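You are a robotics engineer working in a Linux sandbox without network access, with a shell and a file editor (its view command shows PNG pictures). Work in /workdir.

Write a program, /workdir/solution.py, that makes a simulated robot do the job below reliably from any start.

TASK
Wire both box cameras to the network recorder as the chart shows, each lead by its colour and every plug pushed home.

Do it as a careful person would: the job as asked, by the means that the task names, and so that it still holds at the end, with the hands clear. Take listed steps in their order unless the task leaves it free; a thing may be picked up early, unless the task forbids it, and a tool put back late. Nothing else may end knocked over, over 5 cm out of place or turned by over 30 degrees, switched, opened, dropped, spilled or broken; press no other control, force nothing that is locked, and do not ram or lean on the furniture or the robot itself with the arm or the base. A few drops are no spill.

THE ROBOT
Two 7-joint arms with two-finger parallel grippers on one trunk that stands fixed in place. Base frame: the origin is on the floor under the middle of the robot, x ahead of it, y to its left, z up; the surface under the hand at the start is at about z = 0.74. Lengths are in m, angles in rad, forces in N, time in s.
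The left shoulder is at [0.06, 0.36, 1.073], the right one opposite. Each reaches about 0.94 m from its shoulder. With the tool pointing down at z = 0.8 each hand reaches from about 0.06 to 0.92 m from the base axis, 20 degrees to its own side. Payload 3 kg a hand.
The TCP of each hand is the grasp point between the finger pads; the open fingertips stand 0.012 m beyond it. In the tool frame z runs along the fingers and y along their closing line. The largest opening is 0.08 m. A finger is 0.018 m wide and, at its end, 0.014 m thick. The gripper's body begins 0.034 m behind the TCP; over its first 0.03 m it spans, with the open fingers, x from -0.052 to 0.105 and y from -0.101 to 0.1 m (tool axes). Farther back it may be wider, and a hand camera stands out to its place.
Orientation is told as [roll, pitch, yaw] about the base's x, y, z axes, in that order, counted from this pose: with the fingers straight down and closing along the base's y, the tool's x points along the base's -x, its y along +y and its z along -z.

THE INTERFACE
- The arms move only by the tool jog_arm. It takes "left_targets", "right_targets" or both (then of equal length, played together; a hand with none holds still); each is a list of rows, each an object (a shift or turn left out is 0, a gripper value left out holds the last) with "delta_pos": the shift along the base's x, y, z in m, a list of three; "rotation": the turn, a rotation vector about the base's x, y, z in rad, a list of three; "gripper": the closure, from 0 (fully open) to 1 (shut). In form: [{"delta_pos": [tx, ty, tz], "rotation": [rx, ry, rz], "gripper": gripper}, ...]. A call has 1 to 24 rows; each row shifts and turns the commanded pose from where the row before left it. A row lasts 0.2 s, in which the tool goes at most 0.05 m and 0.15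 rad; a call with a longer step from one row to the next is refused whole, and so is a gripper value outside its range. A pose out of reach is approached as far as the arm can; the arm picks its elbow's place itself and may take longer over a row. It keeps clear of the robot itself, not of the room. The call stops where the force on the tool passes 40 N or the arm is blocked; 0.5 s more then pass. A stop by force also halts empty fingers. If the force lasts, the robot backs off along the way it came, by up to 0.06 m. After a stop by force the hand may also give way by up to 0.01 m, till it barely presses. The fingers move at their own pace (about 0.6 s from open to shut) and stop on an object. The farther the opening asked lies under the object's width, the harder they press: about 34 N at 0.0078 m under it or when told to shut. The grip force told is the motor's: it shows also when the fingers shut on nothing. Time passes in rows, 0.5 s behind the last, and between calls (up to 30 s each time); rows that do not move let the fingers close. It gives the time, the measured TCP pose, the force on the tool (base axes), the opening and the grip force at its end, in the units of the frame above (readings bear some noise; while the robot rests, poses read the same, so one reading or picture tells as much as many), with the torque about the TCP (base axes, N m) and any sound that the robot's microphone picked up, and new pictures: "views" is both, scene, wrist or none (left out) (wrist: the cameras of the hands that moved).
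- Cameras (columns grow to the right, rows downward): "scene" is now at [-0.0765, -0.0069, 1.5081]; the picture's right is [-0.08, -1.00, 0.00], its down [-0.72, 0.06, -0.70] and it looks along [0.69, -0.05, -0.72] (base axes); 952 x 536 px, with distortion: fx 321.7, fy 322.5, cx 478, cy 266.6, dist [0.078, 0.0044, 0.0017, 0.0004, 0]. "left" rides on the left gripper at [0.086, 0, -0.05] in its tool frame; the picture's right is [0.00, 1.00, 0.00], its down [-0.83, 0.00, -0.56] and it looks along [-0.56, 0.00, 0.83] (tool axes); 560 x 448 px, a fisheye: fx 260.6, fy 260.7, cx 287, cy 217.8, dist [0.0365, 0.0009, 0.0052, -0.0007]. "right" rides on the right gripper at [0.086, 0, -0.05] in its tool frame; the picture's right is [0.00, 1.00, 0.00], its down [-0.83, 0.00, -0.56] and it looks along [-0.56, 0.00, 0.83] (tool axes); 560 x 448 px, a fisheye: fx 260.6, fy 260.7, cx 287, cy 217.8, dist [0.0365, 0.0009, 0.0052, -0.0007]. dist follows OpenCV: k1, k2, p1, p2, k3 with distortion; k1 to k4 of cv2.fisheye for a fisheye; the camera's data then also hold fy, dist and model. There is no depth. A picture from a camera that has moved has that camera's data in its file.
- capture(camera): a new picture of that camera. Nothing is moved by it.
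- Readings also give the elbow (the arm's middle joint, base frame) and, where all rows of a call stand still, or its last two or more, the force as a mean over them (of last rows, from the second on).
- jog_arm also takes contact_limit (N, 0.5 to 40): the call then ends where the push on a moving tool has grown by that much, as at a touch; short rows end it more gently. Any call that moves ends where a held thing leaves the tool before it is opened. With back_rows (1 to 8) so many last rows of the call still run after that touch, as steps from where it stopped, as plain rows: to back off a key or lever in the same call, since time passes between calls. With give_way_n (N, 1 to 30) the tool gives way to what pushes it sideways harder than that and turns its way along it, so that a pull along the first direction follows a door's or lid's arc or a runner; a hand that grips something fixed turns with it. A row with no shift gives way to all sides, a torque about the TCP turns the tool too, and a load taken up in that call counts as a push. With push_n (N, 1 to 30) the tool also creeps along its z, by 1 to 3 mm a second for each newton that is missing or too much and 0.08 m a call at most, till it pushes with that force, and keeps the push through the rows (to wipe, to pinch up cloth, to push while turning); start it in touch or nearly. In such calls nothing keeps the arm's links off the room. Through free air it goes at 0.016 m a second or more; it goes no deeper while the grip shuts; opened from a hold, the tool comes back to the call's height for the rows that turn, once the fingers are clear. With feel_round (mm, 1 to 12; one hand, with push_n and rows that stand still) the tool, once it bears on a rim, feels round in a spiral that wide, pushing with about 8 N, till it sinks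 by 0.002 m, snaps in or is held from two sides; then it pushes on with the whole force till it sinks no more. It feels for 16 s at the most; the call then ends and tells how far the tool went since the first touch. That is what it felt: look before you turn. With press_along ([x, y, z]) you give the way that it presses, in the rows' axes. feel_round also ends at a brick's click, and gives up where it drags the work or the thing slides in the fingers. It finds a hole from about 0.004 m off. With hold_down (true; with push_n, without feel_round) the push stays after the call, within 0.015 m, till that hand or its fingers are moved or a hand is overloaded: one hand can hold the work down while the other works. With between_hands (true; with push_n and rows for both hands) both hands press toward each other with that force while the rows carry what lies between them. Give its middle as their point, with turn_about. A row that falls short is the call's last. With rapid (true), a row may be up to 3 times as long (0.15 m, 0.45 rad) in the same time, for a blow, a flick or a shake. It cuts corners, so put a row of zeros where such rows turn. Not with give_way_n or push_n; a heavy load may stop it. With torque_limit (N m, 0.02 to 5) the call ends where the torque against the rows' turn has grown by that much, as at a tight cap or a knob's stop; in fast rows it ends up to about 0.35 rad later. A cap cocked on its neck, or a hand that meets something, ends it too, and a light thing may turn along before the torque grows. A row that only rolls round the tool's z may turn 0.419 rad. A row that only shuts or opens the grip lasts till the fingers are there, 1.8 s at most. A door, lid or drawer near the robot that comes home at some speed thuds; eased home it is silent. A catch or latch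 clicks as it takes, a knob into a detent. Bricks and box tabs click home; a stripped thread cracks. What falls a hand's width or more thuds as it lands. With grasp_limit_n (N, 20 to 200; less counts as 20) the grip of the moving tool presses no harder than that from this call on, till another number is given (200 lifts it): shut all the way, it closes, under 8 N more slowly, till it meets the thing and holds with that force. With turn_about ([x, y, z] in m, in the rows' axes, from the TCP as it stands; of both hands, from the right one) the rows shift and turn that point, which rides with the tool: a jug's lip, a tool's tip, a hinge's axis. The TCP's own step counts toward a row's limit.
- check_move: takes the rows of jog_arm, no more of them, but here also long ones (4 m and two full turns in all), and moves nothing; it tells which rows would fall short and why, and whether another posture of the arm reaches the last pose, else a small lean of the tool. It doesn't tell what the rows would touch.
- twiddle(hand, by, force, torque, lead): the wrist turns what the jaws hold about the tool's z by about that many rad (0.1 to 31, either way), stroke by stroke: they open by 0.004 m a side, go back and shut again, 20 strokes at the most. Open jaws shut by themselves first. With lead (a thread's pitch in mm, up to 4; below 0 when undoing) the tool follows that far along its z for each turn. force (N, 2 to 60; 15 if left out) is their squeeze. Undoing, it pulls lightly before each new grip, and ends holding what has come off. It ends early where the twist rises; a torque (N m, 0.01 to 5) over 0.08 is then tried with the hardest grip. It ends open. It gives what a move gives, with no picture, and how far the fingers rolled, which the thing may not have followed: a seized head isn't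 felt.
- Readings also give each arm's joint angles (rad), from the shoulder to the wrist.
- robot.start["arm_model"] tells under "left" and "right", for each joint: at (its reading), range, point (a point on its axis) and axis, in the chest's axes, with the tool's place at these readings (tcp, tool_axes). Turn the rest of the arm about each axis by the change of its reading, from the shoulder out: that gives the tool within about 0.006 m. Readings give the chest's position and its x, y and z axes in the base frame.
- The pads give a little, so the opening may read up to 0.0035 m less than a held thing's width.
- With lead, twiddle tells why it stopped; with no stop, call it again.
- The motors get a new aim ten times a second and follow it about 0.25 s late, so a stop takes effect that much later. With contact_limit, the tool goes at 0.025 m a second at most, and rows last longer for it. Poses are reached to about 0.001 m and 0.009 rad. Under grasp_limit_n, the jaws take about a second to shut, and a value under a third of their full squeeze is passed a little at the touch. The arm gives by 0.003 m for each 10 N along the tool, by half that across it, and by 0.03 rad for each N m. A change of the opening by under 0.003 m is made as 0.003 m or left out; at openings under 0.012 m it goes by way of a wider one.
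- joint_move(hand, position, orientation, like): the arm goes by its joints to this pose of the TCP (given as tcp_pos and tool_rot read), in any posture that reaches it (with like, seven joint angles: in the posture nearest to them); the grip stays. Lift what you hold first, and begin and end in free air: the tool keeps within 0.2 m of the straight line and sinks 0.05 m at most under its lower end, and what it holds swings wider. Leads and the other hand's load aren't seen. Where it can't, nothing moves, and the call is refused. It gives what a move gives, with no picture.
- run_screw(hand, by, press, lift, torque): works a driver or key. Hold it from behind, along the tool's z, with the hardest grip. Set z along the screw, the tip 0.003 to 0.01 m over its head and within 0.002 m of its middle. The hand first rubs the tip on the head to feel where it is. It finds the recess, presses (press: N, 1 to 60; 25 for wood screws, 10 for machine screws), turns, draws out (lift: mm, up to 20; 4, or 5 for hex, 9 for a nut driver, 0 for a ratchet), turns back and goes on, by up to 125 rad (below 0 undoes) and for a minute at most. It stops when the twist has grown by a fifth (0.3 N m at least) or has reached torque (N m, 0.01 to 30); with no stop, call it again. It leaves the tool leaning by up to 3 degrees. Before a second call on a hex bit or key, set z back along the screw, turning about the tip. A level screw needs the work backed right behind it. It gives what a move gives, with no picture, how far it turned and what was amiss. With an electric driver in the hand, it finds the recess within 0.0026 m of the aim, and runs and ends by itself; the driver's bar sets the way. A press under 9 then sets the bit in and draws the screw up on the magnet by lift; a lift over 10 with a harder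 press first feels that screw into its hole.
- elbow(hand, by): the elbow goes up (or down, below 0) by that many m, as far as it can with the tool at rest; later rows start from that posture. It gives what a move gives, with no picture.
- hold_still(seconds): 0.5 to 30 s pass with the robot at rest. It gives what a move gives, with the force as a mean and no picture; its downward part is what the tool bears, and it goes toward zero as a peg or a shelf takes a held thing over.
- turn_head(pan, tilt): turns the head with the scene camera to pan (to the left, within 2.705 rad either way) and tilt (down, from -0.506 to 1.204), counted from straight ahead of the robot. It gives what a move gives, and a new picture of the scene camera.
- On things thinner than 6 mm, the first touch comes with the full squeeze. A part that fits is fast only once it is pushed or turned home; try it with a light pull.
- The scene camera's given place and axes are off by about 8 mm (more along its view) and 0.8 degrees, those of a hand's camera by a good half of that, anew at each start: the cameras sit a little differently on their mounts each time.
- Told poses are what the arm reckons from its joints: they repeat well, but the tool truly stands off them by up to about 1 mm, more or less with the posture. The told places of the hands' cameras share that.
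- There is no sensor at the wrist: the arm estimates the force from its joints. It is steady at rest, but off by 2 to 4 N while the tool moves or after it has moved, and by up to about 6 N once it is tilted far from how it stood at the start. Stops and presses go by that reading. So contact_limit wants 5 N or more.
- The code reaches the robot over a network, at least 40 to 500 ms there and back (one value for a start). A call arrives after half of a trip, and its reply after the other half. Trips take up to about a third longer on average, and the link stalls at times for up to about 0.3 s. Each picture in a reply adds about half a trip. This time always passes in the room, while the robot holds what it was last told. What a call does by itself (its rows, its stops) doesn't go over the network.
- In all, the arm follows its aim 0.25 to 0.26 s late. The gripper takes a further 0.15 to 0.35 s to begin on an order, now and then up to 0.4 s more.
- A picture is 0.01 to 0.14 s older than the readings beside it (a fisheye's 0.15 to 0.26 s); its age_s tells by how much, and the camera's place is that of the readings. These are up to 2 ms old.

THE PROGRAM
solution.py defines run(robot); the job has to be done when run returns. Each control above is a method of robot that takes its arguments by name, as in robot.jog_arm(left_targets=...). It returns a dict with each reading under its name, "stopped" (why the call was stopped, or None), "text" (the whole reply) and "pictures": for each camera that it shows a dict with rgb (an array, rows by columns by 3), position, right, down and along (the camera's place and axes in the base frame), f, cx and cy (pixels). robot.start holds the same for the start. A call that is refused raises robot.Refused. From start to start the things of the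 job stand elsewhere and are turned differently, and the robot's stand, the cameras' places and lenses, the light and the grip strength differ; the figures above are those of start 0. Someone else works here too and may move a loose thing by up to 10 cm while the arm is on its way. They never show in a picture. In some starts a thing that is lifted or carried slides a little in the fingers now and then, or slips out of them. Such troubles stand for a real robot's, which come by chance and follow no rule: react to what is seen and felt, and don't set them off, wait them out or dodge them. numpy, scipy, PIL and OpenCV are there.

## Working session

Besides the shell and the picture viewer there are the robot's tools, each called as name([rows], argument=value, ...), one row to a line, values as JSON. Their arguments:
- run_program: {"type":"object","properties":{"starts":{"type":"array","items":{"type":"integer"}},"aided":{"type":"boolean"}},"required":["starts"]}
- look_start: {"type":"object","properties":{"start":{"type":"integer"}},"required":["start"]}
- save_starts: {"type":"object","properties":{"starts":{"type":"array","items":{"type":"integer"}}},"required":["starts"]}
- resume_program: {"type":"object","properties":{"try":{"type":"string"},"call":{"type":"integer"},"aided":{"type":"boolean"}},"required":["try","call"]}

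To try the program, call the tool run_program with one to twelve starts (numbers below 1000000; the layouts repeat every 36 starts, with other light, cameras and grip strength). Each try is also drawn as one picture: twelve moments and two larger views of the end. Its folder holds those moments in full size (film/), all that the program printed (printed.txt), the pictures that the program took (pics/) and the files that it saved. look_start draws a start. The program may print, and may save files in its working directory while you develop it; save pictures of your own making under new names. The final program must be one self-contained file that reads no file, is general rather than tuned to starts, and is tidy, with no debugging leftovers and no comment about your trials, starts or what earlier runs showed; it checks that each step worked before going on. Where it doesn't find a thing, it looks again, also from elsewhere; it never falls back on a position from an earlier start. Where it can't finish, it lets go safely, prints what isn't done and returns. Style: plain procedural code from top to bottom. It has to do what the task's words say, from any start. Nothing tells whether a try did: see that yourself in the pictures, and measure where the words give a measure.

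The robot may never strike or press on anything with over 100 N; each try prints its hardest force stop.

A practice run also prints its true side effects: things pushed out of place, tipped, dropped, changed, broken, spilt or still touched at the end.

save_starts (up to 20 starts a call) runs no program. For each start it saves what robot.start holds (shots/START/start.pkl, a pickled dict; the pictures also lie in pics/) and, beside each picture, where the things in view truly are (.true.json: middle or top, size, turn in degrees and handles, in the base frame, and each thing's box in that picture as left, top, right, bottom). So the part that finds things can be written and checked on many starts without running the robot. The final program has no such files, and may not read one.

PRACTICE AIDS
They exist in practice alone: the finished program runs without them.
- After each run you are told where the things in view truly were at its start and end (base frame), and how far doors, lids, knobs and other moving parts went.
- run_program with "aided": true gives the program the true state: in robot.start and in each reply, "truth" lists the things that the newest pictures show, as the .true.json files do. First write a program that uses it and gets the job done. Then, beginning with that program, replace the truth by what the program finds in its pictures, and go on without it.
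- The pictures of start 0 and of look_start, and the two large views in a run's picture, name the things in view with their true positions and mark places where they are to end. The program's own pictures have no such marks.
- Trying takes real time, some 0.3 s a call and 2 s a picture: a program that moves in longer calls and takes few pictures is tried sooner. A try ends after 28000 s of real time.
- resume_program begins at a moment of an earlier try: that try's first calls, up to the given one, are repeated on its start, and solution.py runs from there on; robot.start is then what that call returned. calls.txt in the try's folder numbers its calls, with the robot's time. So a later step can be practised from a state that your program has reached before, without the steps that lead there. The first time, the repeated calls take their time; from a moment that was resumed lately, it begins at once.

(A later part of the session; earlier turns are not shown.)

```bash
cd /workdir/dev; wc -l see.py act.py; cat build.sh; cat see.py
```

```text
  330 see.py
  580 act.py
  910 total
#!/bin/bash
cd /workdir/dev
if [ "$1" = final ]; then cat see.py act.py | grep -v '#D$' | python3 -c "import sys;print(sys.stdin.read().rstrip())" > ../solution.py; else cat see.py act.py > ../solution.py; fi
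python3 -c "import ast;ast.parse(open('/workdir/solution.py').read())" && wc -l ../solution.py
import cv2
import numpy as np
from scipy.optimize import least_squares
from scipy.spatial.transform import Rotation

BENCH = 0.74
SOCKET_Z = BENCH + 0.040
UP = np.array([0.0, 0.0, 1.0])

BODY = 0.013
# Plugs: half sizes of the body (along, across, up), its edge radius and the length of the nose.
PLUG = {"net": {"half": np.array([0.013, 0.00735, 0.0064]), "radius": 0.0015, "nose": 0.013},
        "power": {"half": np.array([0.013, 0.0064, 0.0064]), "radius": 0.0025, "nose": 0.010}}
KIND = {"blue": "net", "yellow": "net", "red": "power", "green": "power"}

# Devices, as seen from the front: half width, depth, top and the lettering's height over the sockets,
# shades of face and lettering, and the sockets with their places to the right of the middle.
DEVICES = {
    "recorder": {"half": 0.155, "depth": 0.11, "top": 0.029, "label": 0.019, "shade": 0.22, "print": 0.55,
                 "sockets": {"12V A": -0.125, "CH 1": -0.075, "CH 2": -0.025, "CH 3": 0.025, "CH 4": 0.075, "12V B": 0.125}},
    "white camera": {"half": 0.039, "depth": 0.16, "top": 0.035, "label": 0.023, "shade": 0.85, "print": 0.55,
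                     "sockets": {"NET": -0.021, "12V": 0.021}},
    "grey camera": {"half": 0.039, "depth": 0.16, "top": 0.035, "label": 0.023, "shade": 0.35, "print": 0.5,
                    "sockets": {"12V": -0.021, "NET": 0.021}}}


def turn(vector):
    return Rotation.from_rotvec(vector).as_matrix()


def heading(yaw, pitch=0.0):
    """Axes (along, left, up) of a thing that points towards yaw, nose down by pitch."""
    return turn([0.0, 0.0, yaw]) @ turn([0.0, pitch, 0.0])


def make_view(picture):
    """A picture with its camera's told pose and lens."""
    return {"rgb": np.asarray(picture["rgb"], np.float32), "eye": np.array(picture["position"], float),
            "axes": np.array([picture["right"], picture["down"], picture["along"]], float),
            "focal": np.array([picture["f"], picture.get("fy", picture["f"])]),
            "centre": np.array([picture["cx"], picture["cy"]]),
            "dist": np.array(picture.get("dist", [0.0] * 5), float), "fisheye": picture.get("model") == "fisheye"}


def mounted_view(picture, tcp, tool, mount):
    """A hand camera's picture, posed by the tool's reading and the camera's measured place on the tool."""
    return {**make_view(picture), "eye": tcp + tool @ mount[0], "axes": mount[1] @ tool.T, "tcp": tcp, "tool": tool}


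def project(view, points):
    """Pixels of points in the base frame; those that the camera can't see fall outside the picture."""
    x, y, z = np.moveaxis((points - view["eye"]) @ view["axes"].T, -1, 0)
    k = view["dist"]
    if view["fisheye"]:
        off_axis = np.hypot(x, y) + 1e-12
        angle = np.arctan2(off_axis, z)
        a2 = angle * angle
        scale = angle * (1 + a2 * (k[0] + a2 * (k[1] + a2 * (k[2] + a2 * k[3])))) / off_axis
        u, v, seen = x * scale, y * scale, angle < 1.08
    else:
        seen = z > 0.05
        x, y = x / np.maximum(z, 0.05), y / np.maximum(z, 0.05)
        r2 = x * x + y * y
        scale = 1 + r2 * (k[0] + r2 * (k[1] + r2 * k[4]))
        u = x * scale + 2 * k[2] * x * y + k[3] * (r2 + 2 * x * x)
        v = y * scale + 2 * k[3] * x * y + k[2] * (r2 + 2 * y * y)
    return np.where(seen[..., None], np.stack([u, v], -1) * view["focal"] + view["centre"], -99.0).astype(np.float32)


def sample(view, points):
    """The picture's colours at a two-dimensional array of points; black where there are none."""
    return cv2.remap(view["rgb"], project(view, points), None, cv2.INTER_LINEAR)


def plane(middle, right, down, half_width, half_height, step):
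    """A grid of points on a plane."""
    across = np.arange(-round(half_width / step), round(half_width / step) + 1) * step
    along = np.arange(-round(half_height / step), round(half_height / step) + 1) * step
    return middle + across[None, :, None] * right + along[:, None, None] * down


def colourness(rgb, colour):
    """Above 0 where the pixels have the lead's colour, and about 1 where they have it in full."""
    logs = np.log(rgb + 8.0)
    red, blue = logs[..., 0] - logs[..., 1], logs[..., 2] - logs[..., 1]
    if colour == "blue":
        return np.minimum(blue - red - 0.22, 2 * blue - 0.1) / 0.45
    if colour == "red":
        return (red + 0.5 * blue - 0.35) / 0.5
    if colour == "green":
        return np.minimum(-red - 0.15, -blue - 0.15) / 0.35
    return np.minimum(-blue - 0.48 - 0.9 * np.maximum(red, 0.1), 3 * red + 0.3) / 0.45


def fit_edges(view, outline, find_edge, centre, axes, leeway, reaches):
    """Moves a rigid thing till its outline lies on the picture's edges.

    leeway tells how far it may be off, in shifts along and turns about its own axes.
    Gives its pose and the share of the outline that was found."""
    moved = np.zeros(6)
    for reach in reaches:
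        points, normals = outline(centre + axes @ moved[:3], axes @ turn(moved[3:]))
        pixel = np.linalg.norm(points.mean(0) - view["eye"]) / view["focal"][0]
        steps = np.arange(-2 * (reach + 4), 2 * (reach + 4) + 1) * 0.5
        offsets, found = find_edge(sample(view, points[:, None] + pixel * steps[None, :, None] * normals[:, None]), steps)
        slopes = np.hstack([normals @ axes, np.cross(points - centre - axes @ moved[:3], normals) @ axes]) / pixel
        change, misses = np.zeros(6), offsets
        for tolerance in (reach, reach / 2, reach / 4 + 0.3, 0.5):
            weights = found / (1 + (misses / tolerance) ** 2)
            matrix = slopes.T @ (weights[:, None] * slopes) + np.diag(1 / np.square(leeway))
            change = np.linalg.solve(matrix, slopes.T @ (weights * offsets) - moved / np.square(leeway))
            misses = offsets - slopes @ change
        moved += change
    return centre + axes @ moved[:3], axes @ turn(moved[3:]), np.mean(found & (np.abs(misses) < 1.0))


def blend_edge(profiles, steps, strength):
    """Per profile, the place near its strongest step at which the colours of both sides are mixed evenly."""
    index = np.argmax(strength[:, 6:-6], axis=1) + 6
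    rows = np.arange(len(profiles))
    around = profiles[rows[:, None], index[:, None] + np.arange(-5, 6)]
    inner, outer = around[:, :2].mean(1), around[:, -2:].mean(1)
    contrast = np.sum((inner - outer) ** 2, -1) + 1e-6
    share = np.clip(np.einsum("nkc,nc->nk", around - outer[:, None], inner - outer) / contrast[:, None], 0, 1)
    return steps[index] + 0.5 * (share.sum(1) - 5.5), inner, outer


def step_strength(values):
    """How much the values fall from just inside each place to just outside it."""
    smooth = cv2.blur(values.astype(np.float32), (5, 1))
    return np.roll(smooth, 3, axis=1) - np.roll(smooth, -3, axis=1)


def dark_edge(profiles, steps):
    offsets, inner, outer = blend_edge(profiles, steps, step_strength(-np.log(profiles.mean(-1) + 20)))
    return offsets, outer.mean(-1) > 1.4 * inner.mean(-1) + 5


def colour_edge(profiles, steps, colour):
    offsets, inner, outer = blend_edge(profiles, steps, step_strength(np.clip(colourness(profiles, colour), -0.3, 0.6)))
    return offsets, (colourness(inner, colour) > 0) & (colourness(outer, colour) < 0.1)


def pad_outline(width, eye):
    """Points on the edges of both black finger pads, with outward normals, in the tool frame."""
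    points, normals = [], []
    for side in (-1, 1):
        for t in np.linspace(0, 1, 8):
            y = side * (width / 2 + 0.0025 + 0.0045 * t)
            points += [[0.0087, y, 0.010], [-0.0087, y, -0.00515],
                       [0.0087, side * (width / 2 + 0.00935), -0.003 + 0.011 * t],
                       [-0.006 + 0.012 * t, side * (width / 2 + 0.0082), -0.00515]]
            edges = [[0, -1, 0], [0, 1, 0], [0, 0, side], [side, 0, 0]]
            normals += list(np.cross(np.array(points[-4:]) - eye, edges))
    return np.array(points), np.array(normals) / np.linalg.norm(normals, axis=1, keepdims=True)


def measure_mount(picture, tcp, tool, width):
    """A hand camera's true place and axes in the tool frame, from its view of the pads, and how well they fit."""
    view = make_view(picture)
    told = (view["eye"] - tcp) @ tool
    points, normals = pad_outline(width, told)
    points = points - told
    sideways, forward = np.arange(-0.018, 0.0181, 0.0012), np.arange(-0.03, 0.0301, 0.002)
    shifts = np.stack(np.meshgrid(sideways, sideways, forward), -1).reshape(-1, 3) @ view["axes"]

    def brightness(out):
        return np.log(sample(view, view["eye"] + shifts[:, None] + (points + out * normals)[::3] @ tool.T).mean(-1) + 20)

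    shift = shifts[np.argmax(np.clip(brightness(0.001) - brightness(-0.001), -0.7, 0.7).mean(1))]
    at, axes, share = fit_edges(view, lambda at, axes: (at + points @ axes.T, normals @ axes.T), dark_edge,
                                view["eye"] + shift, tool, [0.03] * 3 + [0.01] * 3, (4, 3, 2, 2))
    return (told + (view["eye"] - at) @ axes, view["axes"] @ axes), share


def body_outline(kind, eye, centre, axes):
    """Points on the silhouette of a plug's body, with outward normals."""
    radius = PLUG[kind]["radius"]
    half = PLUG[kind]["half"] - radius
    eye = (eye - centre) @ axes
    points, normals = [], []
    for along, first, second in ((0, 1, 2), (1, 2, 0), (2, 0, 1)):
        for sign1, sign2 in ((-1, -1), (-1, 1), (1, -1), (1, 1)):
            if (sign1 * eye[first] > half[first]) == (sign2 * eye[second] > half[second]):
                continue
            edge = np.zeros((12, 3))
            edge[:, along] = np.linspace(-1, 1, 12) * half[along]
            edge[:, first], edge[:, second] = sign1 * half[first], sign2 * half[second]
            normal = np.cross(edge - eye, np.eye(3)[along])
            normal *= (np.sign(np.sum(normal * edge, 1)) / np.linalg.norm(normal, axis=1))[:, None]
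            points.append(edge + radius * normal)
            normals.append(normal)
    return centre + np.vstack(points) @ axes.T, np.vstack(normals) @ axes.T


def fit_plug(view, colour, centre, axes, leeway, reaches=(8, 4, 2, 2)):
    return fit_edges(view, lambda at, turned: body_outline(KIND[colour], view["eye"], at, turned),
                     lambda profiles, steps: colour_edge(profiles, steps, colour), centre, axes, leeway, reaches)


def socket_kind(label):
    return "power" if "12V" in label else "net"


def hole_shape(kind, right, up):
    if kind == "net":
        return (np.abs(right) < 0.0065) & (np.abs(up) < 0.0045)
    return np.hypot(right, up) < 0.0033


def face_template(name, step):
    """The shades of a device's front from 0.03 m over its sockets down; the dark recorder's with the bench around it."""
    device = DEVICES[name]
    margin, below = (0.012, 0.045) if name == "recorder" else (-0.003, 0.016)
    grid = plane(np.array([0.0, (0.03 - below) / 2]), np.array([1.0, 0.0]), np.array([0.0, -1.0]),
                 device["half"] + margin, (0.03 + below) / 2, step / 3)
    right, up = grid[..., 0], grid[..., 1]
    shades = np.where((np.abs(right) < device["half"]) & (up > BENCH - SOCKET_Z), device["shade"], 0.65)
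    for label, place in device["sockets"].items():
        if name == "recorder":
            shades[(np.abs(right - place) < 0.0115) & (np.abs(up) < 0.0106)] = 0.4
        shades[(np.abs(right - place) < 0.014) & (np.abs(up - device["label"]) < 0.005)] = device["print"]
        shades[hole_shape(socket_kind(label), right - place, up)] = 0.15
    shades = cv2.resize(shades.astype(np.float32), None, fx=1 / 3, fy=1 / 3, interpolation=cv2.INTER_AREA)
    return cv2.GaussianBlur(shades, (0, 0), 0.7)


def search_face(view, name, around, yaws, depths, half_width, step):
    """The best match of a device's front on upright planes near a place: its middle, yaw and score."""
    template = face_template(name, step)
    best = {"score": -1.0}
    for yaw in yaws:
        ahead, left, _ = heading(yaw).T
        grid = plane(around + (0.03 - step * len(template) / 2) * UP, -left, -UP,
                     half_width + DEVICES[name]["half"] + 0.015, step * (len(template) / 2 + 1), step)
        for depth in depths:
            shades = cv2.GaussianBlur(sample(view, grid + depth * ahead).mean(-1), (0, 0), 0.8)
            scores = cv2.matchTemplate(shades, template, cv2.TM_CCOEFF_NORMED)
            _, score, _, (column, _) = cv2.minMaxLoc(scores)
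            if score > best["score"]:
                middle = around + depth * ahead - (column - (scores.shape[1] - 1) / 2) * step * left
                best = {"middle": middle, "yaw": yaw, "score": score}
    return best


def find_hole(view, kind, near, yaw, reach, margin):
    """The middle of a socket's dark hole on the face's plane, within reach of a place, or None."""
    step = 0.0002
    right = -heading(yaw)[:, 1]
    half = np.array([0.0065, 0.0045] if kind == "net" else [0.0033, 0.0033]) + margin
    grid = plane(np.zeros(2), np.array([1.0, 0.0]), np.array([0.0, 1.0]), half[0], half[1], step)
    template = cv2.GaussianBlur(1 - hole_shape(kind, grid[..., 0], grid[..., 1]).astype(np.float32), (0, 0), 2)
    patch = sample(view, plane(near, right, -UP, half[0] + reach, half[1] + reach, step)).min(-1)
    scores = cv2.matchTemplate(patch, template, cv2.TM_CCOEFF_NORMED)
    _, score, _, peak = cv2.minMaxLoc(scores)
    middle = (np.array(scores.shape[::-1]) - 1) / 2
    if score < 0.75 or np.any(np.abs(peak - middle) > middle - 1):
        return None
    column, row = peak
    fine = [(a - c) / (2 * (a - 2 * b + c) - 1e-9)
            for a, b, c in (scores[row, column - 1:column + 2], scores[row - 1:row + 2, column])]
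    shift = (peak - middle + fine) * step
    return near + shift[0] * right - shift[1] * UP


def socket_place(device, name, label):
    return device["middle"] - DEVICES[name]["sockets"][label] * heading(device["yaw"])[:, 1]


def measure_device(view, name, guess, half_width):
    """A device's middle and yaw from a near view of its sockets, or None."""
    device = search_face(view, name, guess["middle"], guess["yaw"] + np.arange(-2, 3) * 0.035,
                         np.arange(-0.045, 0.046, 0.003), half_width, 0.002)
    if device["score"] < 0.5:
        return None
    for reach in (0.005, 0.002):
        holes = {label: find_hole(view, socket_kind(label), socket_place(device, name, label), device["yaw"], reach, 0.003)
                 for label in DEVICES[name]["sockets"]}
        rays = {label: (hole - view["eye"]) / np.linalg.norm(hole - view["eye"])
                for label, hole in holes.items() if hole is not None}
        if len(rays) < min(4, len(holes)):
            return None

        def misses(pose):
            places = [socket_place({"middle": pose[:3], "yaw": pose[3]}, name, label) - view["eye"] for label in rays]
            return np.r_[np.cross(places, list(rays.values())).ravel() / 0.0002,
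                         (pose[2] - SOCKET_Z) / 0.001, (pose[3] - guess["yaw"]) / 0.02]

        fit = least_squares(misses, np.r_[device["middle"], device["yaw"]], loss="soft_l1", x_scale=0.001)
        device.update(middle=fit.x[:3], yaw=fit.x[3])
    return device if np.median(np.abs(fit.fun)) < 2 else None


def disc(size):
    return cv2.getStructuringElement(cv2.MORPH_ELLIPSE, (size, size))


def cable_shown(view, colour, place, axes):
    """How much of a short stretch at a place has a cable of this colour running along it."""
    strip = sample(view, plane(place, axes[:, 1], axes[:, 0], 0.008, 0.008, 0.001))
    return np.clip(colourness(strip, colour).max(1) * 2 + 0.7, 0, 1).mean()


def find_plugs(view, colour, around, half_depth, half_width):
    """The plugs of a colour that lie on the bench in a field: their middles and yaws."""
    height = BENCH + PLUG[KIND[colour]]["half"][2]
    grid = plane(np.r_[around[:2], height], np.array([0.0, 1.0, 0.0]), np.array([1.0, 0.0, 0.0]), half_width, half_depth, 0.001)
    rgb = cv2.GaussianBlur(sample(view, grid), (0, 0), 0.8)
    mask = (colourness(rgb, colour) > 0).astype(np.uint8)
    crossing = np.any([colourness(rgb, other) > 0 for other in KIND if other != colour], 0).astype(np.uint8)
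    mask = cv2.morphologyEx(mask, cv2.MORPH_CLOSE, disc(3)) | (cv2.morphologyEx(mask, cv2.MORPH_CLOSE, disc(13)) & cv2.dilate(crossing, disc(5)))
    _, _, stats, middles = cv2.connectedComponentsWithStats(cv2.morphologyEx(mask, cv2.MORPH_OPEN, disc(9)))
    yaws = np.linspace(-np.pi, np.pi, 90, endpoint=False)
    ahead = np.stack([np.cos(yaws), np.sin(yaws), 0 * yaws], -1)[:, None]
    along = np.arange(-0.036, 0.0361, 0.001)
    plugs = []
    for area, (column, row) in zip(stats[1:, cv2.CC_STAT_AREA], middles[1:]):
        if not 150 < area < 1500:
            continue
        centre = grid[0, 0] + [row * 0.001, column * 0.001, 0.0]
        filled = np.clip(colourness(sample(view, centre + along[None, :, None] * ahead), colour) * 2 + 0.3, 0, 1)
        scores = filled[:, along < -0.012].mean(1) - filled[:, along > 0.022].mean(1)
        scores = np.convolve(np.r_[scores[-1], scores, scores[0]], np.ones(3) / 3, "valid")
        centre, axes, share = fit_plug(view, colour, centre, heading(yaws[np.argmax(scores)]),
                                       [0.01, 0.01, 1e-5, 1e-4, 1e-4, 0.2], (4, 3, 2))
        behind, before = (cable_shown(view, colour, centre + sign * 0.03 * axes[:, 0], axes) for sign in (-1, 1))
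        if share > 0.45 and abs(behind - before) > 0.15:
            nose = axes[:, 0] if behind >= before else -axes[:, 0]
            plugs.append({"colour": colour, "centre": centre, "yaw": np.arctan2(nose[1], nose[0]), "share": share})
    return plugs
```

```bash
cd /workdir/dev; cat act.py
```

```text
WIRING = {"blue": [("white camera", "NET"), ("recorder", "CH 3")], "red": [("white camera", "12V"), ("recorder", "12V A")],
          "green": [("recorder", "12V B"), ("grey camera", "12V")], "yellow": [("recorder", "CH 1"), ("grey camera", "NET")]}

SIDE = {"left": 1, "right": -1}
SHOULDER = np.array([0.06, 0.36, 1.073])
REACH = 0.79
DOWN = np.diag([-1.0, 1.0, -1.0])
TRAVEL_Z = SOCKET_Z + 0.055
OPENING = 0.027

# The hand as boxes in the tool frame: fingers, body, the block on its front, camera.
HAND = np.vstack([np.stack(np.meshgrid(*np.linspace(low, high, 12).T), -1).reshape(-1, 3) for low, high in (
    ([-0.011, -0.034, -0.034], [0.011, 0.034, 0.012]), ([-0.020, -0.101, -0.100], [0.020, 0.101, -0.034]),
    ([-0.052, -0.017, -0.081], [-0.020, 0.017, -0.046]), ([0.072, -0.016, -0.083], [0.112, 0.016, -0.049]))])


def tool_axes(yaw, tilt):
    """The tool's axes with the fingers down, leaning towards yaw by tilt."""
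    return heading(yaw, -tilt) @ DOWN


def wrapped(angle):
    return (angle + np.pi) % (2 * np.pi) - np.pi


def told_pose(rig, hand):
    now = rig["now"]
    return np.array(now[hand + "_tcp_pos"], float), Rotation.from_euler("xyz", now[hand + "_tool_rot"]).as_matrix() @ DOWN


def hand_view(rig, hand):
    import pickle, sys; v = mounted_view(rig["now"]["pictures"][hand], *told_pose(rig, hand), rig["mounts"][hand]); v.pop("rgb"); rig.setdefault("log", []).append((hand, rig["calls"], sys._getframe(1).f_code.co_name, np.array(rig["now"]["pictures"][hand]["position"]), v)); pickle.dump((rig["log"], rig["devices"]), open("views.pkl", "wb")) #D
    return mounted_view(rig["now"]["pictures"][hand], *told_pose(rig, hand), rig["mounts"][hand])


def stretch(hand, place, axes):
    """How far the wrist is from the shoulder."""
    return np.linalg.norm(place - 0.21 * axes[:, 2] - SHOULDER * [1, SIDE[hand], 1])


def clear_of_devices(rig, place, axes):
    """Whether a hand in this pose keeps off the devices and the plugs that sit in them."""
    points = place + HAND @ axes.T
    for name, device in rig["devices"].items():
        ahead, left, up = ((points - device["middle"]) @ heading(device["yaw"])).T
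        size = DEVICES[name]
        hit = (ahead > -0.004) & (ahead < size["depth"]) & (np.abs(left) < size["half"] + 0.004) & (up < size["top"] + 0.003)
        for label, right in size["sockets"].items():
            if (name, label) in rig["filled"]:
                hit |= (ahead > -0.032) & (ahead < 0.0) & (np.abs(left + right) < 0.011) & (up < 0.007)
        if hit.any():
            return False
    return True


def move(rig, goals, step=0.04, opening=None, look=False, **options):
    """Takes each hand straight to its place and axes. Tells whether all got there."""
    ways = {hand: (place - rig["aim"][hand][0], Rotation.from_matrix(axes @ rig["aim"][hand][1].T).as_rotvec())
            for hand, (place, axes) in goals.items()}
    count = max(int(max(np.linalg.norm(shift) / step, np.linalg.norm(spin) / 0.12)) + 1 for shift, spin in ways.values())
    rest = 3 if look else 0
    grip = {} if opening is None else {"gripper": 1 - opening / 0.08}
    rows = {hand: [{"delta_pos": (shift / count).tolist(), "rotation": (spin / count).tolist(), **grip}] * count
            + [{"delta_pos": [0.0, 0.0, 0.0]}] * rest for hand, (shift, spin) in ways.items()}
    for first in range(0, count + rest, 24):
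        views = "wrist" if look and first + 24 >= count + rest else "none"
        reply = rig["robot"].jog_arm(**{hand + "_targets": rows[hand][first:first + 24] for hand in goals}, views=views, **options)
        rig["now"].update(reply)
        rig["calls"] += 1 #D
        if reply.get("heard") not in (None, "snap") or (reply["stopped"] and options.get("contact_limit", 0) < 20): print("      call", rig["calls"], list(goals), reply.get("heard"), (reply["stopped"] or "")[:90], [reply[h + "_contact_force"] for h in goals]) #D
        rig["snapped"] = rig["snapped"] or "snap" in str(reply.get("heard"))
        if reply["stopped"]:
            break
    for hand, goal in goals.items():
        rig["aim"][hand] = told_pose(rig, hand) if reply["stopped"] else goal
    if reply["stopped"] or "contact_limit" in options:
        return not reply["stopped"]
    short = [hand for hand in goals if np.linalg.norm(told_pose(rig, hand)[0] - goals[hand][0]) > 0.005]
    for hand in short:
        print("      short", hand, told_pose(rig, hand)[0], goals[hand][0]) #D
        rig["aim"][hand] = told_pose(rig, hand)
    return not short


def shift_hand(rig, hand, by, **options):
    place, axes = rig["aim"][hand]
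    return move(rig, {hand: (place + by, axes)}, **options)


def set_fingers(rig, hand, opening):
    """Opens or shuts the fingers and gives the width at which they stand."""
    shift_hand(rig, hand, np.zeros(3), opening=opening)
    return rig["now"][hand + "_width"]


def rise(rig):
    """Lifts low hands over the devices."""
    for hand in SIDE:
        missing = TRAVEL_Z - rig["aim"][hand][0][2]
        if missing > 0.002:
            shift_hand(rig, hand, missing * UP, step=0.02)


def bench_place(rig, before, left, height):
    """A place before the recorder's face, to the left of its middle and over the bench."""
    recorder = rig["devices"]["recorder"]
    return np.r_[recorder["middle"][:2], BENCH] + heading(recorder["yaw"]) @ [-before, left, height]


def travel(rig, hand, place, axes, span=(), **options):
    """Takes an empty hand to a place over the devices' height, with the other hand out of its way to all of span."""
    rise(rig)
    other = "left" if hand == "right" else "right"
    aside = max(SIDE[other] * point[1] + 0.36 for point in (place, *span))
    parked, now = np.array([0.55, SIDE[other] * max(aside, 0.2), BENCH + 0.24]), rig["aim"][other][0]
    if SIDE[other] * now[1] < aside - 0.01:
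        move(rig, {other: (parked, tool_axes(0.0, 0.0))})
    return move(rig, {hand: (place, axes)}, **options)


def measure_mounts(rig):
    """Finds how both hand cameras sit, from pictures of the open fingers against the bench."""
    for ahead, aside in ((0.45, 0.22), (0.40, 0.16), (0.48, 0.28)):
        goals = {hand: (np.array([ahead, aside * side, BENCH + 0.14]), tool_axes(0.0, -0.4)) for hand, side in SIDE.items()}
        if not move(rig, goals, opening=0.08, look=True):
            continue
        for hand in SIDE:
            mount, share = measure_mount(rig["now"]["pictures"][hand], *told_pose(rig, hand), rig["now"][hand + "_width"])
            print("mount", hand, np.round(mount[0] * 1000, 1), share) #D
            if share > 0.8:
                rig["mounts"].setdefault(hand, mount)
        if len(rig["mounts"]) == 2:
            return True
    return False


def look_at_face(rig, device):
    """A near view of a device's sockets by the nearer hand, or None."""
    hand = "left" if device["middle"][1] > 0 else "right"
    place = device["middle"] + heading(device["yaw"]) @ [-0.058, 0.0, 0.07]
    return hand_view(rig, hand) if travel(rig, hand, place, tool_axes(device["yaw"], 0.2), opening=0.08, look=True) else None


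def find_recorder(rig):
    for ahead, aside in ((0.56, 0.15), (0.48, 0.15), (0.56, 0.32)):
        rise(rig)
        goals = {hand: (np.array([ahead, aside * side, BENCH + 0.27]), tool_axes(0.0, 0.2)) for hand, side in SIDE.items()}
        if not move(rig, goals, look=True):
            continue
        guess = max((search_face(hand_view(rig, hand), "recorder", np.array([ahead + 0.2, aside * side, SOCKET_Z]),
                                 np.arange(-3, 4) * 0.08, np.arange(-0.15, 0.151, 0.006), 0.25, 0.003)
                     for hand, side in SIDE.items()), key=lambda face: face["score"])
        print("recorder guess", guess) #D
        view = look_at_face(rig, guess) if guess["score"] > 0.55 else None
        recorder = view and measure_device(view, "recorder", guess, 0.04)
        if recorder:
            rig["devices"]["recorder"] = recorder
            return True
    return False


def find_cameras(rig):
    """Looks along the recorder's line on both sides for the box cameras."""
    for aside in (0.3, -0.3, 0.42, -0.42, 0.22, -0.22):
        guess = {"middle": bench_place(rig, 0.0, aside, SOCKET_Z - BENCH), "yaw": rig["devices"]["recorder"]["yaw"]}
        view = look_at_face(rig, guess)
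        for name in DEVICES:
            camera = view and name not in rig["devices"] and measure_device(view, name, guess, 0.09)
            if camera:
                rig["devices"][name] = camera
        if len(rig["devices"]) == len(DEVICES):
            return True
    return False


def seat(rig, socket):
    """The middle and axes of a plug's body when it is home in a socket."""
    device = rig["devices"][socket[0]]
    axes = heading(device["yaw"])
    return socket_place(device, *socket) - BODY * axes[:, 0], axes


def colour_area(view, colours, middle, axes, half_length, half_width):
    """How many square millimetres of a level patch show one of these colours."""
    rgb = sample(view, plane(middle, axes[:, 1], axes[:, 0], half_width, half_length, 0.001))
    return np.sum(np.any([colourness(rgb, colour) > 0 for colour in colours], 0))


def others(colour):
    return [other for other in KIND if other != colour]


def survey(rig, wiring, further, wider):
    """Looks over the bench with both hands. Gives the sockets that hold their plug and the loose plugs."""
    rise(rig)
    yaw = rig["devices"]["recorder"]["yaw"]
    goals = {hand: (bench_place(rig, 0.09 + further, side * (0.18 + wider), 0.22), tool_axes(yaw, -0.12)) for hand, side in SIDE.items()}
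    if not move(rig, goals, opening=0.08, look=True):
        return None
    views = [hand_view(rig, hand) for hand in SIDE]
    filled, plugs = [], []
    for colour, sockets in wiring.items():
        for socket in sockets:
            centre, axes = seat(rig, socket)
            if max(colour_area(view, [colour], centre + 0.003 * UP, axes, 0.010, 0.005) for view in views) > 100:
                filled.append(socket)
        seated = [seat(rig, socket)[0] for socket in sockets if socket in filled]
        found = [{**plug, "view": view} for view in views
                 for plug in find_plugs(view, colour, view["eye"] + [0.06, 0.0, 0.0], 0.21, 0.28)]
        found.sort(key=lambda plug: np.linalg.norm(plug["centre"] - plug["view"]["eye"]))
        loose = []
        for plug in found:
            ray = (plug["centre"] - plug["view"]["eye"]) / np.linalg.norm(plug["centre"] - plug["view"]["eye"])
            if all(np.linalg.norm(np.cross(centre - plug["centre"], ray)) > 0.018 for centre in seated) \
                    and all(np.linalg.norm(plug["centre"] - known["centre"]) > 0.013 for known in loose):
                loose.append(plug)
        plugs += sorted(loose, key=lambda plug: -plug["share"])[:len(sockets) - len(seated)]
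    return filled, plugs


def grasp_height(tilt, clearance):
    return BENCH + 0.012 * np.cos(tilt) + 0.009 * np.sin(tilt) + clearance


def fingers_free(place, axes, plugs):
    """Whether the open fingers come down beside all these plugs."""
    for plug in plugs:
        points = plug["centre"] + np.linspace(-0.02, 0.024, 9)[:, None] * heading(plug["yaw"])[:, 0]
        along, across, _ = ((points - place) @ axes).T
        if np.any((np.abs(along) < 0.018) & (np.abs(across) < OPENING / 2 + 0.022)):
            return False
    return True


def plan_grasp(rig, hands, plug, socket, neighbours):
    """A hand and its pose to take a plug to its socket, or None where the plug has to be drawn free first."""
    view, axes, foreign = plug["view"], heading(plug["yaw"]), others(plug["colour"])
    home, home_axes = seat(rig, socket)
    place = plug["centre"] - 0.004 * axes[:, 0]
    covered = colour_area(view, foreign, plug["centre"] + 0.007 * UP, axes, 0.013, 0.004) > 8
    if covered or abs(wrapped(plug["yaw"])) > 1.9 or not fingers_free(place, axes, neighbours):
        return None
    cable_beside = colour_area(view, foreign, place - 0.004 * UP, axes, 0.012, OPENING / 2 + 0.015) > 8
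    for clearance in (0.0044,) if cable_beside else (0.0014, 0.0044):
        for tilt in (0.2, 0.3):
            for skew in (0.0, 0.15, -0.15):
                pose = np.r_[place[:2], grasp_height(tilt, clearance)], tool_axes(plug["yaw"] + skew, tilt)
                strain = {hand: max(stretch(hand, *pose), stretch(hand, home, home_axes @ tool_axes(0.0, tilt))) for hand in hands}
                hand = min(strain, key=strain.get)
                if strain[hand] < REACH and clear_of_devices(rig, *pose):
                    return hand, pose
    return None


def holds_plug(rig, hand, colour):
    """Whether the fingers stand as wide as the plug's body, less the pads' give."""
    return -0.0015 < rig["now"][hand + "_width"] - 2 * PLUG[KIND[colour]]["half"][1] < 0.0005


def pick(rig, hand, plug, socket, neighbours):
    """Grips a plug after a near look. Gives its middle and axes in the tool frame, or None."""
    for _ in range(3):
        above = np.r_[plug["centre"][:2], TRAVEL_Z], tool_axes(plug["yaw"], 0.2)
        if not travel(rig, hand, *above, span=[seat(rig, socket)[0]], opening=OPENING, look=True):
            return None
        view = hand_view(rig, hand)
        found = [near for near in find_plugs(view, plug["colour"], plug["centre"], 0.05, 0.05) if near["share"] > 0.55]
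        if not found:
            print("    not found at hover") #D
            return None
        near = {**min(found, key=lambda near: np.linalg.norm(near["centre"] - plug["centre"])), "view": view}
        print("    near", np.round(near["centre"], 4), round(near["yaw"], 2), round(near["share"], 2)) #D
        plan = plan_grasp(rig, [hand], near, socket, neighbours)
        if plan is None:
            print("    no plan at hover") #D
            return None
        steady = np.linalg.norm(near["centre"] - plug["centre"]) < 0.015 and abs(wrapped(near["yaw"] - plug["yaw"])) < 0.35
        plug = near
        if steady:
            break
    place, axes = plan[1]
    if move(rig, {hand: (np.r_[place[:2], TRAVEL_Z - 0.01], axes)}) and move(rig, {hand: (place + 0.022 * UP, axes)}, step=0.025) \
            and move(rig, {hand: (place, axes)}, step=0.005, contact_limit=10):
        set_fingers(rig, hand, 0.0)
        print("    grasp", np.round(place, 4), np.round(rig["now"][hand + "_tool_rot"], 2), rig["now"][hand + "_width"], rig["now"][hand + "_grasp_force"]) #D
        if holds_plug(rig, hand, plug["colour"]):
            tcp, tool = told_pose(rig, hand)
            return (plug["centre"] - tcp) @ tool * [1, 0, 1], tool.T @ np.c_[np.cross(tool[:, 1], UP), tool[:, 1], UP]
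        set_fingers(rig, hand, OPENING)
    return None


def carrying(hold, centre, axes):
    """The tool's pose that brings a held plug to this middle and these axes."""
    tool = axes @ hold[1].T
    return centre - tool @ hold[0], tool


def held_plug(rig, hand, hold):
    tcp, tool = told_pose(rig, hand)
    return tcp + tool @ hold[0], tool @ hold[1]


def check_hold(rig, hand, colour, hold):
    """The held plug's pose in the tool frame as the newest picture shows it, or None."""
    view = hand_view(rig, hand)
    centre, axes = held_plug(rig, hand, hold)
    leeway = [0.002, 0.0004, 0.004, 0.01, 0.12, 0.015]
    fits = [fit_plug(view, colour, centre + drop * UP, axes @ turn([0.0, pitch, 0.0]), leeway)
            for drop, pitch in ((0.0, 0.0), (-0.004, 0.0), (0.0, 0.25), (0.0, -0.25))]
    centre, axes, share = max(fits, key=lambda fit: fit[2] + 0.08 * (fit is fits[0]))
    seen = (centre - view["tcp"]) @ view["tool"], view["tool"].T @ axes
    print("    hold", np.round((seen[0] - hold[0]) @ hold[1] * 1000, 1), np.round(Rotation.from_matrix(hold[1].T @ seen[1]).as_rotvec(), 3), np.round([f[2] for f in fits], 2)) #D
    truth_hold(rig, hand, colour, centre, axes) #D
    return seen if share > 0.4 else None


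def firm(hold):
    """Whether a plug sits in the fingers so that it can be pushed home."""
    ahead, _, up = hold[0] @ hold[1]
    tilt = np.arcsin(hold[1][2, 0])
    return -0.0005 < ahead < 0.012 and up > -0.0145 and -0.05 < tilt < 0.42


def push_home(rig, hand, hold, home, ahead):
    """Pushes a plug that is in its socket's mouth straight on till it snaps."""
    for limit in (26, 34):
        if not rig["snapped"]:
            left = (home - held_plug(rig, hand, hold)[0]) @ ahead
            shift_hand(rig, hand, (left + 0.013) * ahead, step=0.001, contact_limit=limit)
            print("    pushed", limit, round((home - held_plug(rig, hand, hold)[0]) @ ahead * 1000, 1), rig["snapped"], rig["now"][hand + "_contact_force"]) #D
    pressing = (rig["aim"][hand][0] - told_pose(rig, hand)[0]) @ ahead
    if pressing > 0.001:
        shift_hand(rig, hand, -pressing * ahead, step=0.003)
    return rig["snapped"] or (home - held_plug(rig, hand, hold)[0]) @ ahead < 0.0015


def insert(rig, hand, colour, socket, hold):
    """Carries a gripped plug to its socket and pushes it home. Tells whether it did, and gives the last known hold."""
    home, axes = seat(rig, socket)
    ahead, nose = axes[:, 0], PLUG[KIND[colour]]["nose"]
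    centre, lying = held_plug(rig, hand, hold)
    back = max(0.003, (centre - home) @ ahead + 0.028)
    carry_z = SOCKET_Z + 0.02
    before = home - (nose + 0.028) * ahead
    if not (shift_hand(rig, hand, 0.012 * UP - back * lying[:, 0], step=0.012)
            and shift_hand(rig, hand, (carry_z - 0.012 - centre[2]) * UP, step=0.02)
            and move(rig, {hand: carrying(hold, np.r_[before[:2], carry_z], axes)}, step=0.025)):
        return False, hold
    for left, up in ((0, 0), (0, 0), (0, 0.0018), (0, -0.0018), (0.0018, 0), (-0.0018, 0)):
        if not (move(rig, {hand: carrying(hold, before - 0.013 * UP, axes)}, step=0.015, look=True) and holds_plug(rig, hand, colour)):
            return False, hold
        seen = check_hold(rig, hand, colour, hold)
        if seen is None or not firm(seen):
            return False, seen or hold
        hold = seen
        device = rig["devices"][socket[0]]
        hole = find_hole(hand_view(rig, hand), KIND[colour], socket_place(device, *socket), device["yaw"], 0.003, 0.0025)
        print("    hole", None if hole is None else np.round((hole - socket_place(device, *socket)) * 1000, 1)) #D
        target = (home if hole is None else hole - BODY * ahead) + axes @ [0.0, left, up]
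        mouth = target - (nose + 0.004) * ahead
        if not move(rig, {hand: carrying(hold, mouth, axes)}, step=0.012):
            return False, hold
        miss = mouth - held_plug(rig, hand, hold)[0]
        rig["snapped"] = False
        if np.linalg.norm(np.cross(miss, ahead)) > 0.0003:
            shift_hand(rig, hand, miss)
        shift_hand(rig, hand, 0.010 * ahead, step=0.001, contact_limit=10)
        depth = nose - (home - held_plug(rig, hand, hold)[0]) @ ahead
        print("    entered", np.round(miss * 1000, 1), round(depth * 1000, 1), np.round((held_plug(rig, hand, hold)[0] - target)[1:] * 1000, 1), rig["now"][hand + "_contact_force"]) #D
        if depth > 0.0025 and push_home(rig, hand, hold, home, ahead):
            return True, hold
        shift_hand(rig, hand, -0.016 * ahead, step=0.004)
    return False, hold


def put_down(rig, hand, hold, socket):
    """Lays a held plug level on the bench before its socket and lets go."""
    home, axes = seat(rig, socket)
    if rig["now"][hand + "_width"] > 0.002:
        place, tool = carrying(hold, np.r_[(home - 0.085 * axes[:, 0])[:2], BENCH + 0.0075], axes)
        if not 0.0 < tool[:, 2] @ axes[:, 0] < 0.35:
            tool = axes @ tool_axes(0.0, 0.2)
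        place[2] = max(place[2], grasp_height(0.35, 0.001))
        move(rig, {hand: (place + 0.025 * UP, tool)}, step=0.02)
        shift_hand(rig, hand, -0.025 * UP, step=0.005, contact_limit=7)
    set_fingers(rig, hand, OPENING)


def trace_cable(view, plug):
    """Places along a plug's boot and cable, each with the yaw towards the plug."""
    place, yaw = np.r_[plug["centre"][:2], BENCH + 0.004] - 0.019 * heading(plug["yaw"])[:, 0], plug["yaw"]
    stations = []
    for _ in range(22):
        stations.append((place, yaw))
        yaws = yaw + np.linspace(-0.4, 0.4, 17)
        backs = -np.stack([np.cos(yaws), np.sin(yaws), 0 * yaws], -1)
        shown = colourness(sample(view, place + np.arange(0.003, 0.016, 0.001)[None, :, None] * backs[:, None]), plug["colour"])
        scores = np.clip(shown, -0.5, 1).mean(1) - 0.3 * (yaws - yaw) ** 2
        if scores.max() < -0.25:
            break
        place, yaw = place + 0.005 * backs[np.argmax(scores)], yaws[np.argmax(scores)]
    return stations


def plan_draw(rig, plug, neighbours):
    """A hand, its place and yaw on the first free stretch of a plug's cable, or None."""
    view, stations = plug["view"], trace_cable(plug["view"], plug)[2:]
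    for tolerated in (8, 60):
        for skew in (0.0, 0.25, -0.25, 0.5, -0.5):
            for place, yaw in stations:
                yaw = np.arctan(np.tan(yaw)) + skew
                pose = np.r_[place[:2], grasp_height(0.0, 0.0006)], tool_axes(yaw, 0.0)
                hand = min(SIDE, key=lambda hand: stretch(hand, *pose))
                if stretch(hand, *pose) < REACH and clear_of_devices(rig, *pose) and fingers_free(place, heading(yaw), neighbours) \
                        and colour_area(view, others(plug["colour"]), place, heading(yaw), 0.012, 0.024) <= tolerated:
                    return hand, pose[0], yaw
    return None


def draw_free(rig, plug, neighbours, anchor, slack):
    """Draws a plug by its cable to an open spot, nose towards the devices, and not over slack away from an anchor."""
    plan = plan_draw(rig, plug, neighbours)
    if plan is None:
        print("    no draw plan") #D
        return
    hand, place, hand_yaw = plan
    ahead = heading(rig["devices"]["recorder"]["yaw"])[:, 0]
    end_yaw = np.clip(hand_yaw - wrapped(plug["yaw"]), -1.4, 1.4)
    tail = turn([0.0, 0.0, end_yaw - hand_yaw]) @ (plug["centre"] - place)

    def cost(spot):
        lands = spot + tail
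        near_devices = max(0.0, (lands - bench_place(rig, 0.15 if rig["filled"] else 0.08, 0.0, 0.0)) @ ahead)
        taut = 0.0 if anchor is None else max(0.0, np.linalg.norm(lands - anchor) - slack)
        clutter = colour_area(plug["view"], others(plug["colour"]), lands, np.eye(3), 0.03, 0.035)
        outside = max(0.0, abs(lands[1] - rig["devices"]["recorder"]["middle"][1]) - 0.34) + max(0.0, 0.5 - spot[0])
        return clutter + 3e3 * near_devices + 3e4 * (taut + outside) + 1e3 * np.linalg.norm(spot - place + 0.06 * ahead) \
            + 1e4 * (not clear_of_devices(rig, spot, tool_axes(end_yaw, 0.0)))

    spot = min((place - length * heading(angle)[:, 0] for length in (0.045, 0.07, 0.095, 0.12) for angle in np.arange(-6, 7) * 0.25), key=cost)
    print("    draw", hand, np.round(place, 3), round(hand_yaw, 2), np.round(spot, 3), round(end_yaw, 2), round(cost(spot))) #D
    axes = tool_axes(hand_yaw, 0.0)
    if not (travel(rig, hand, np.r_[place[:2], TRAVEL_Z], axes, span=[spot], opening=0.023)
            and move(rig, {hand: (place + 0.022 * UP, axes)}, step=0.025)):
        return
    move(rig, {hand: (place, axes)}, step=0.005, contact_limit=7)
    print("    cable z", rig["now"][hand + "_tcp_pos"]) #D
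    if 0.0015 < set_fingers(rig, hand, 0.0) < 0.011:
        print("    cable width", rig["now"][hand + "_width"]) #D
        shift_hand(rig, hand, 0.003 * UP - 0.015 * ahead, step=0.005)
        move(rig, {hand: (spot + 0.003 * UP, tool_axes(end_yaw, 0.0))}, step=0.005, contact_limit=9)
    set_fingers(rig, hand, 0.023)


def pair_up(rig, wiring, filled, plugs):
    """Which loose plug goes to which socket, so that no lead crosses itself."""
    jobs = []
    for colour, sockets in wiring.items():
        ends = sorted((plug for plug in plugs if plug["colour"] == colour), key=lambda plug: plug["centre"][1])
        free = sorted((socket for socket in sockets if socket not in filled), key=lambda socket: seat(rig, socket)[0][1])
        if len(ends) == 1:
            free.sort(key=lambda socket: np.linalg.norm(seat(rig, socket)[0] - ends[0]["centre"]))
        jobs += zip(ends, free)
    return jobs


def do_next(rig, wiring, filled, plugs, failures):
    """Plugs in the handiest loose plug, or draws one free where none can be gripped."""
    jobs = []
    for plug, socket in pair_up(rig, wiring, filled, plugs):
        neighbours = [other for other in plugs if other is not plug]
        plan = plan_grasp(rig, SIDE, plug, socket, neighbours) if failures[socket] % 3 < 2 else None
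        rank = failures[socket] // 3, -plug["centre"][0] + 0.05 * (plan is None)
        jobs.append((rank, plug, socket, neighbours, plan))
    _, plug, socket, neighbours, plan = min(jobs, key=lambda job: job[0])
    print("job", rig["calls"], rig["now"]["time"], plug["colour"], np.round(plug["centre"], 3), round(plug["yaw"], 2), socket, plan and plan[0], failures[socket]) #D
    if plan is None:
        mate = next(other for other in wiring[plug["colour"]] if other != socket)
        anchor = seat(rig, mate)[0]
        slack = max(np.linalg.norm(point - anchor) for point in (seat(rig, socket)[0], plug["centre"]))
        draw_free(rig, plug, neighbours, anchor if mate in filled else None, slack)
        failures[socket] += 3 - failures[socket] % 3
        return
    hand = plan[0]
    hold = pick(rig, hand, plug, socket, neighbours)
    if hold is None:
        failures[socket] += 1
        return
    done, hold = insert(rig, hand, plug["colour"], socket, hold)
    if done:
        set_fingers(rig, hand, OPENING)
    else:
        failures[socket] += 1
        put_down(rig, hand, hold, socket)


def standing_out(rig, wiring):
    """From near views of all devices, the sockets whose plug isn't home, each with its colour and how far it stands out."""
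    amiss = []
    for name in sorted(DEVICES, key=lambda name: -rig["devices"][name]["middle"][1]):
        view = look_at_face(rig, rig["devices"][name])
        for colour, sockets in wiring.items():
            for socket in sockets:
                if socket[0] == name and view:
                    home, axes = seat(rig, socket)
                    fits = [fit_plug(view, colour, home - out * axes[:, 0], axes, [0.005, 0.0005, 0.0002, 0.02, 0.02, 0.02], (5, 3, 2))
                            for out in (0.0, 0.005)]
                    centre, _, share = max(fits, key=lambda fit: fit[2])
                    out = (home - centre) @ axes[:, 0]
                    print("  inspect", socket, round(out * 1000, 1), np.round([f[2] for f in fits], 2)) #D
                    if out > 0.002 or share < 0.3:
                        amiss.append((socket, colour, max(out, 0.0)))
    return amiss


def push_again(rig, socket, colour, out):
    """Grips a plug that sits in its socket and pushes it home."""
    home, axes = seat(rig, socket)
    hand = "left" if home[1] > 0 else "right"
    hold = np.array([0.004, 0.0, -0.0085]) @ tool_axes(0.0, 0.2), tool_axes(0.0, 0.2).T
    place, tool = carrying(hold, home - out * axes[:, 0], axes)
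    if not (travel(rig, hand, np.r_[place[:2], TRAVEL_Z], tool, opening=OPENING)
            and move(rig, {hand: (place, tool)}, step=0.005, contact_limit=8)):
        return False
    set_fingers(rig, hand, 0.0)
    rig["snapped"] = False
    done = holds_plug(rig, hand, colour) and push_home(rig, hand, hold, home, axes[:, 0])
    set_fingers(rig, hand, OPENING)
    return done


def wire_up(rig):
    """Does the job and gives what is left undone."""
    if not measure_mounts(rig):
        return "all leads: the hand cameras didn't see the fingers"
    if not (find_recorder(rig) and find_cameras(rig)):
        return "all leads: not all three devices were found"
    print(rig["devices"]) #D
    wiring = WIRING
    sockets = [socket for pair in wiring.values() for socket in pair]
    failures = dict.fromkeys(sockets, 0)
    lookouts = [(0.0, 0.0), (0.12, 0.0), (0.03, 0.14), (-0.04, -0.04)]
    undone, blind = sockets, 0
    for _ in range(36):
        filled, plugs = survey(rig, wiring, *lookouts[blind % len(lookouts)]) or ([], [])
        rig["filled"] = filled
        undone = [socket for socket in sockets if socket not in filled]
        print("survey", len(filled), [(p["colour"], np.round(p["centre"][:2], 3).tolist(), round(float(p["yaw"]), 2), round(float(p["share"]), 2)) for p in plugs]) #D
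        if plugs:
            blind = 0
            do_next(rig, wiring, filled, plugs, failures)
        elif undone:
            blind += 1
            if blind == 2 * len(lookouts):
                break
        else:
            undone = [socket for socket, colour, out in standing_out(rig, wiring) if not push_again(rig, socket, colour, out)]
            if not undone:
                return None
    return "the plugs of " + ", ".join(" ".join(socket) for socket in undone)


def run(robot):
    rig = {"robot": robot, "now": dict(robot.start), "mounts": {}, "devices": {}, "filled": [], "snapped": False}
    rig["calls"] = 0 #D
    rig["aim"] = {hand: told_pose(rig, hand) for hand in SIDE}
    undone = wire_up(rig)
    rise(rig)
    move(rig, {hand: (np.array([0.52, 0.28 * side, BENCH + 0.28]), tool_axes(0.0, 0.0)) for hand, side in SIDE.items()})
    print("Both cameras are wired." if undone is None else "Not done: " + undone)


def truth_hold(rig, hand, colour, centre, axes): #D
    for t in rig["now"].get("truth", []): #D
        if colour in t["name"] and "plug" in t["name"] and np.linalg.norm(np.array(t["centre"]) - centre) < 0.03: #D
            c = np.array(t["centre"]) - (0.0015 * axes[:, 0] if KIND[colour] == "net" else 0) #D
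            print("      truth err", np.round((centre - c) * 1000, 1), "tilt", t["tilt"], "fit", round(90 + np.degrees(np.arcsin(axes[2, 0])), 1), "yaw", t["yaw"], "in tool", np.round((c - told_pose(rig, hand)[0]) * 1000, 1)) #D
```

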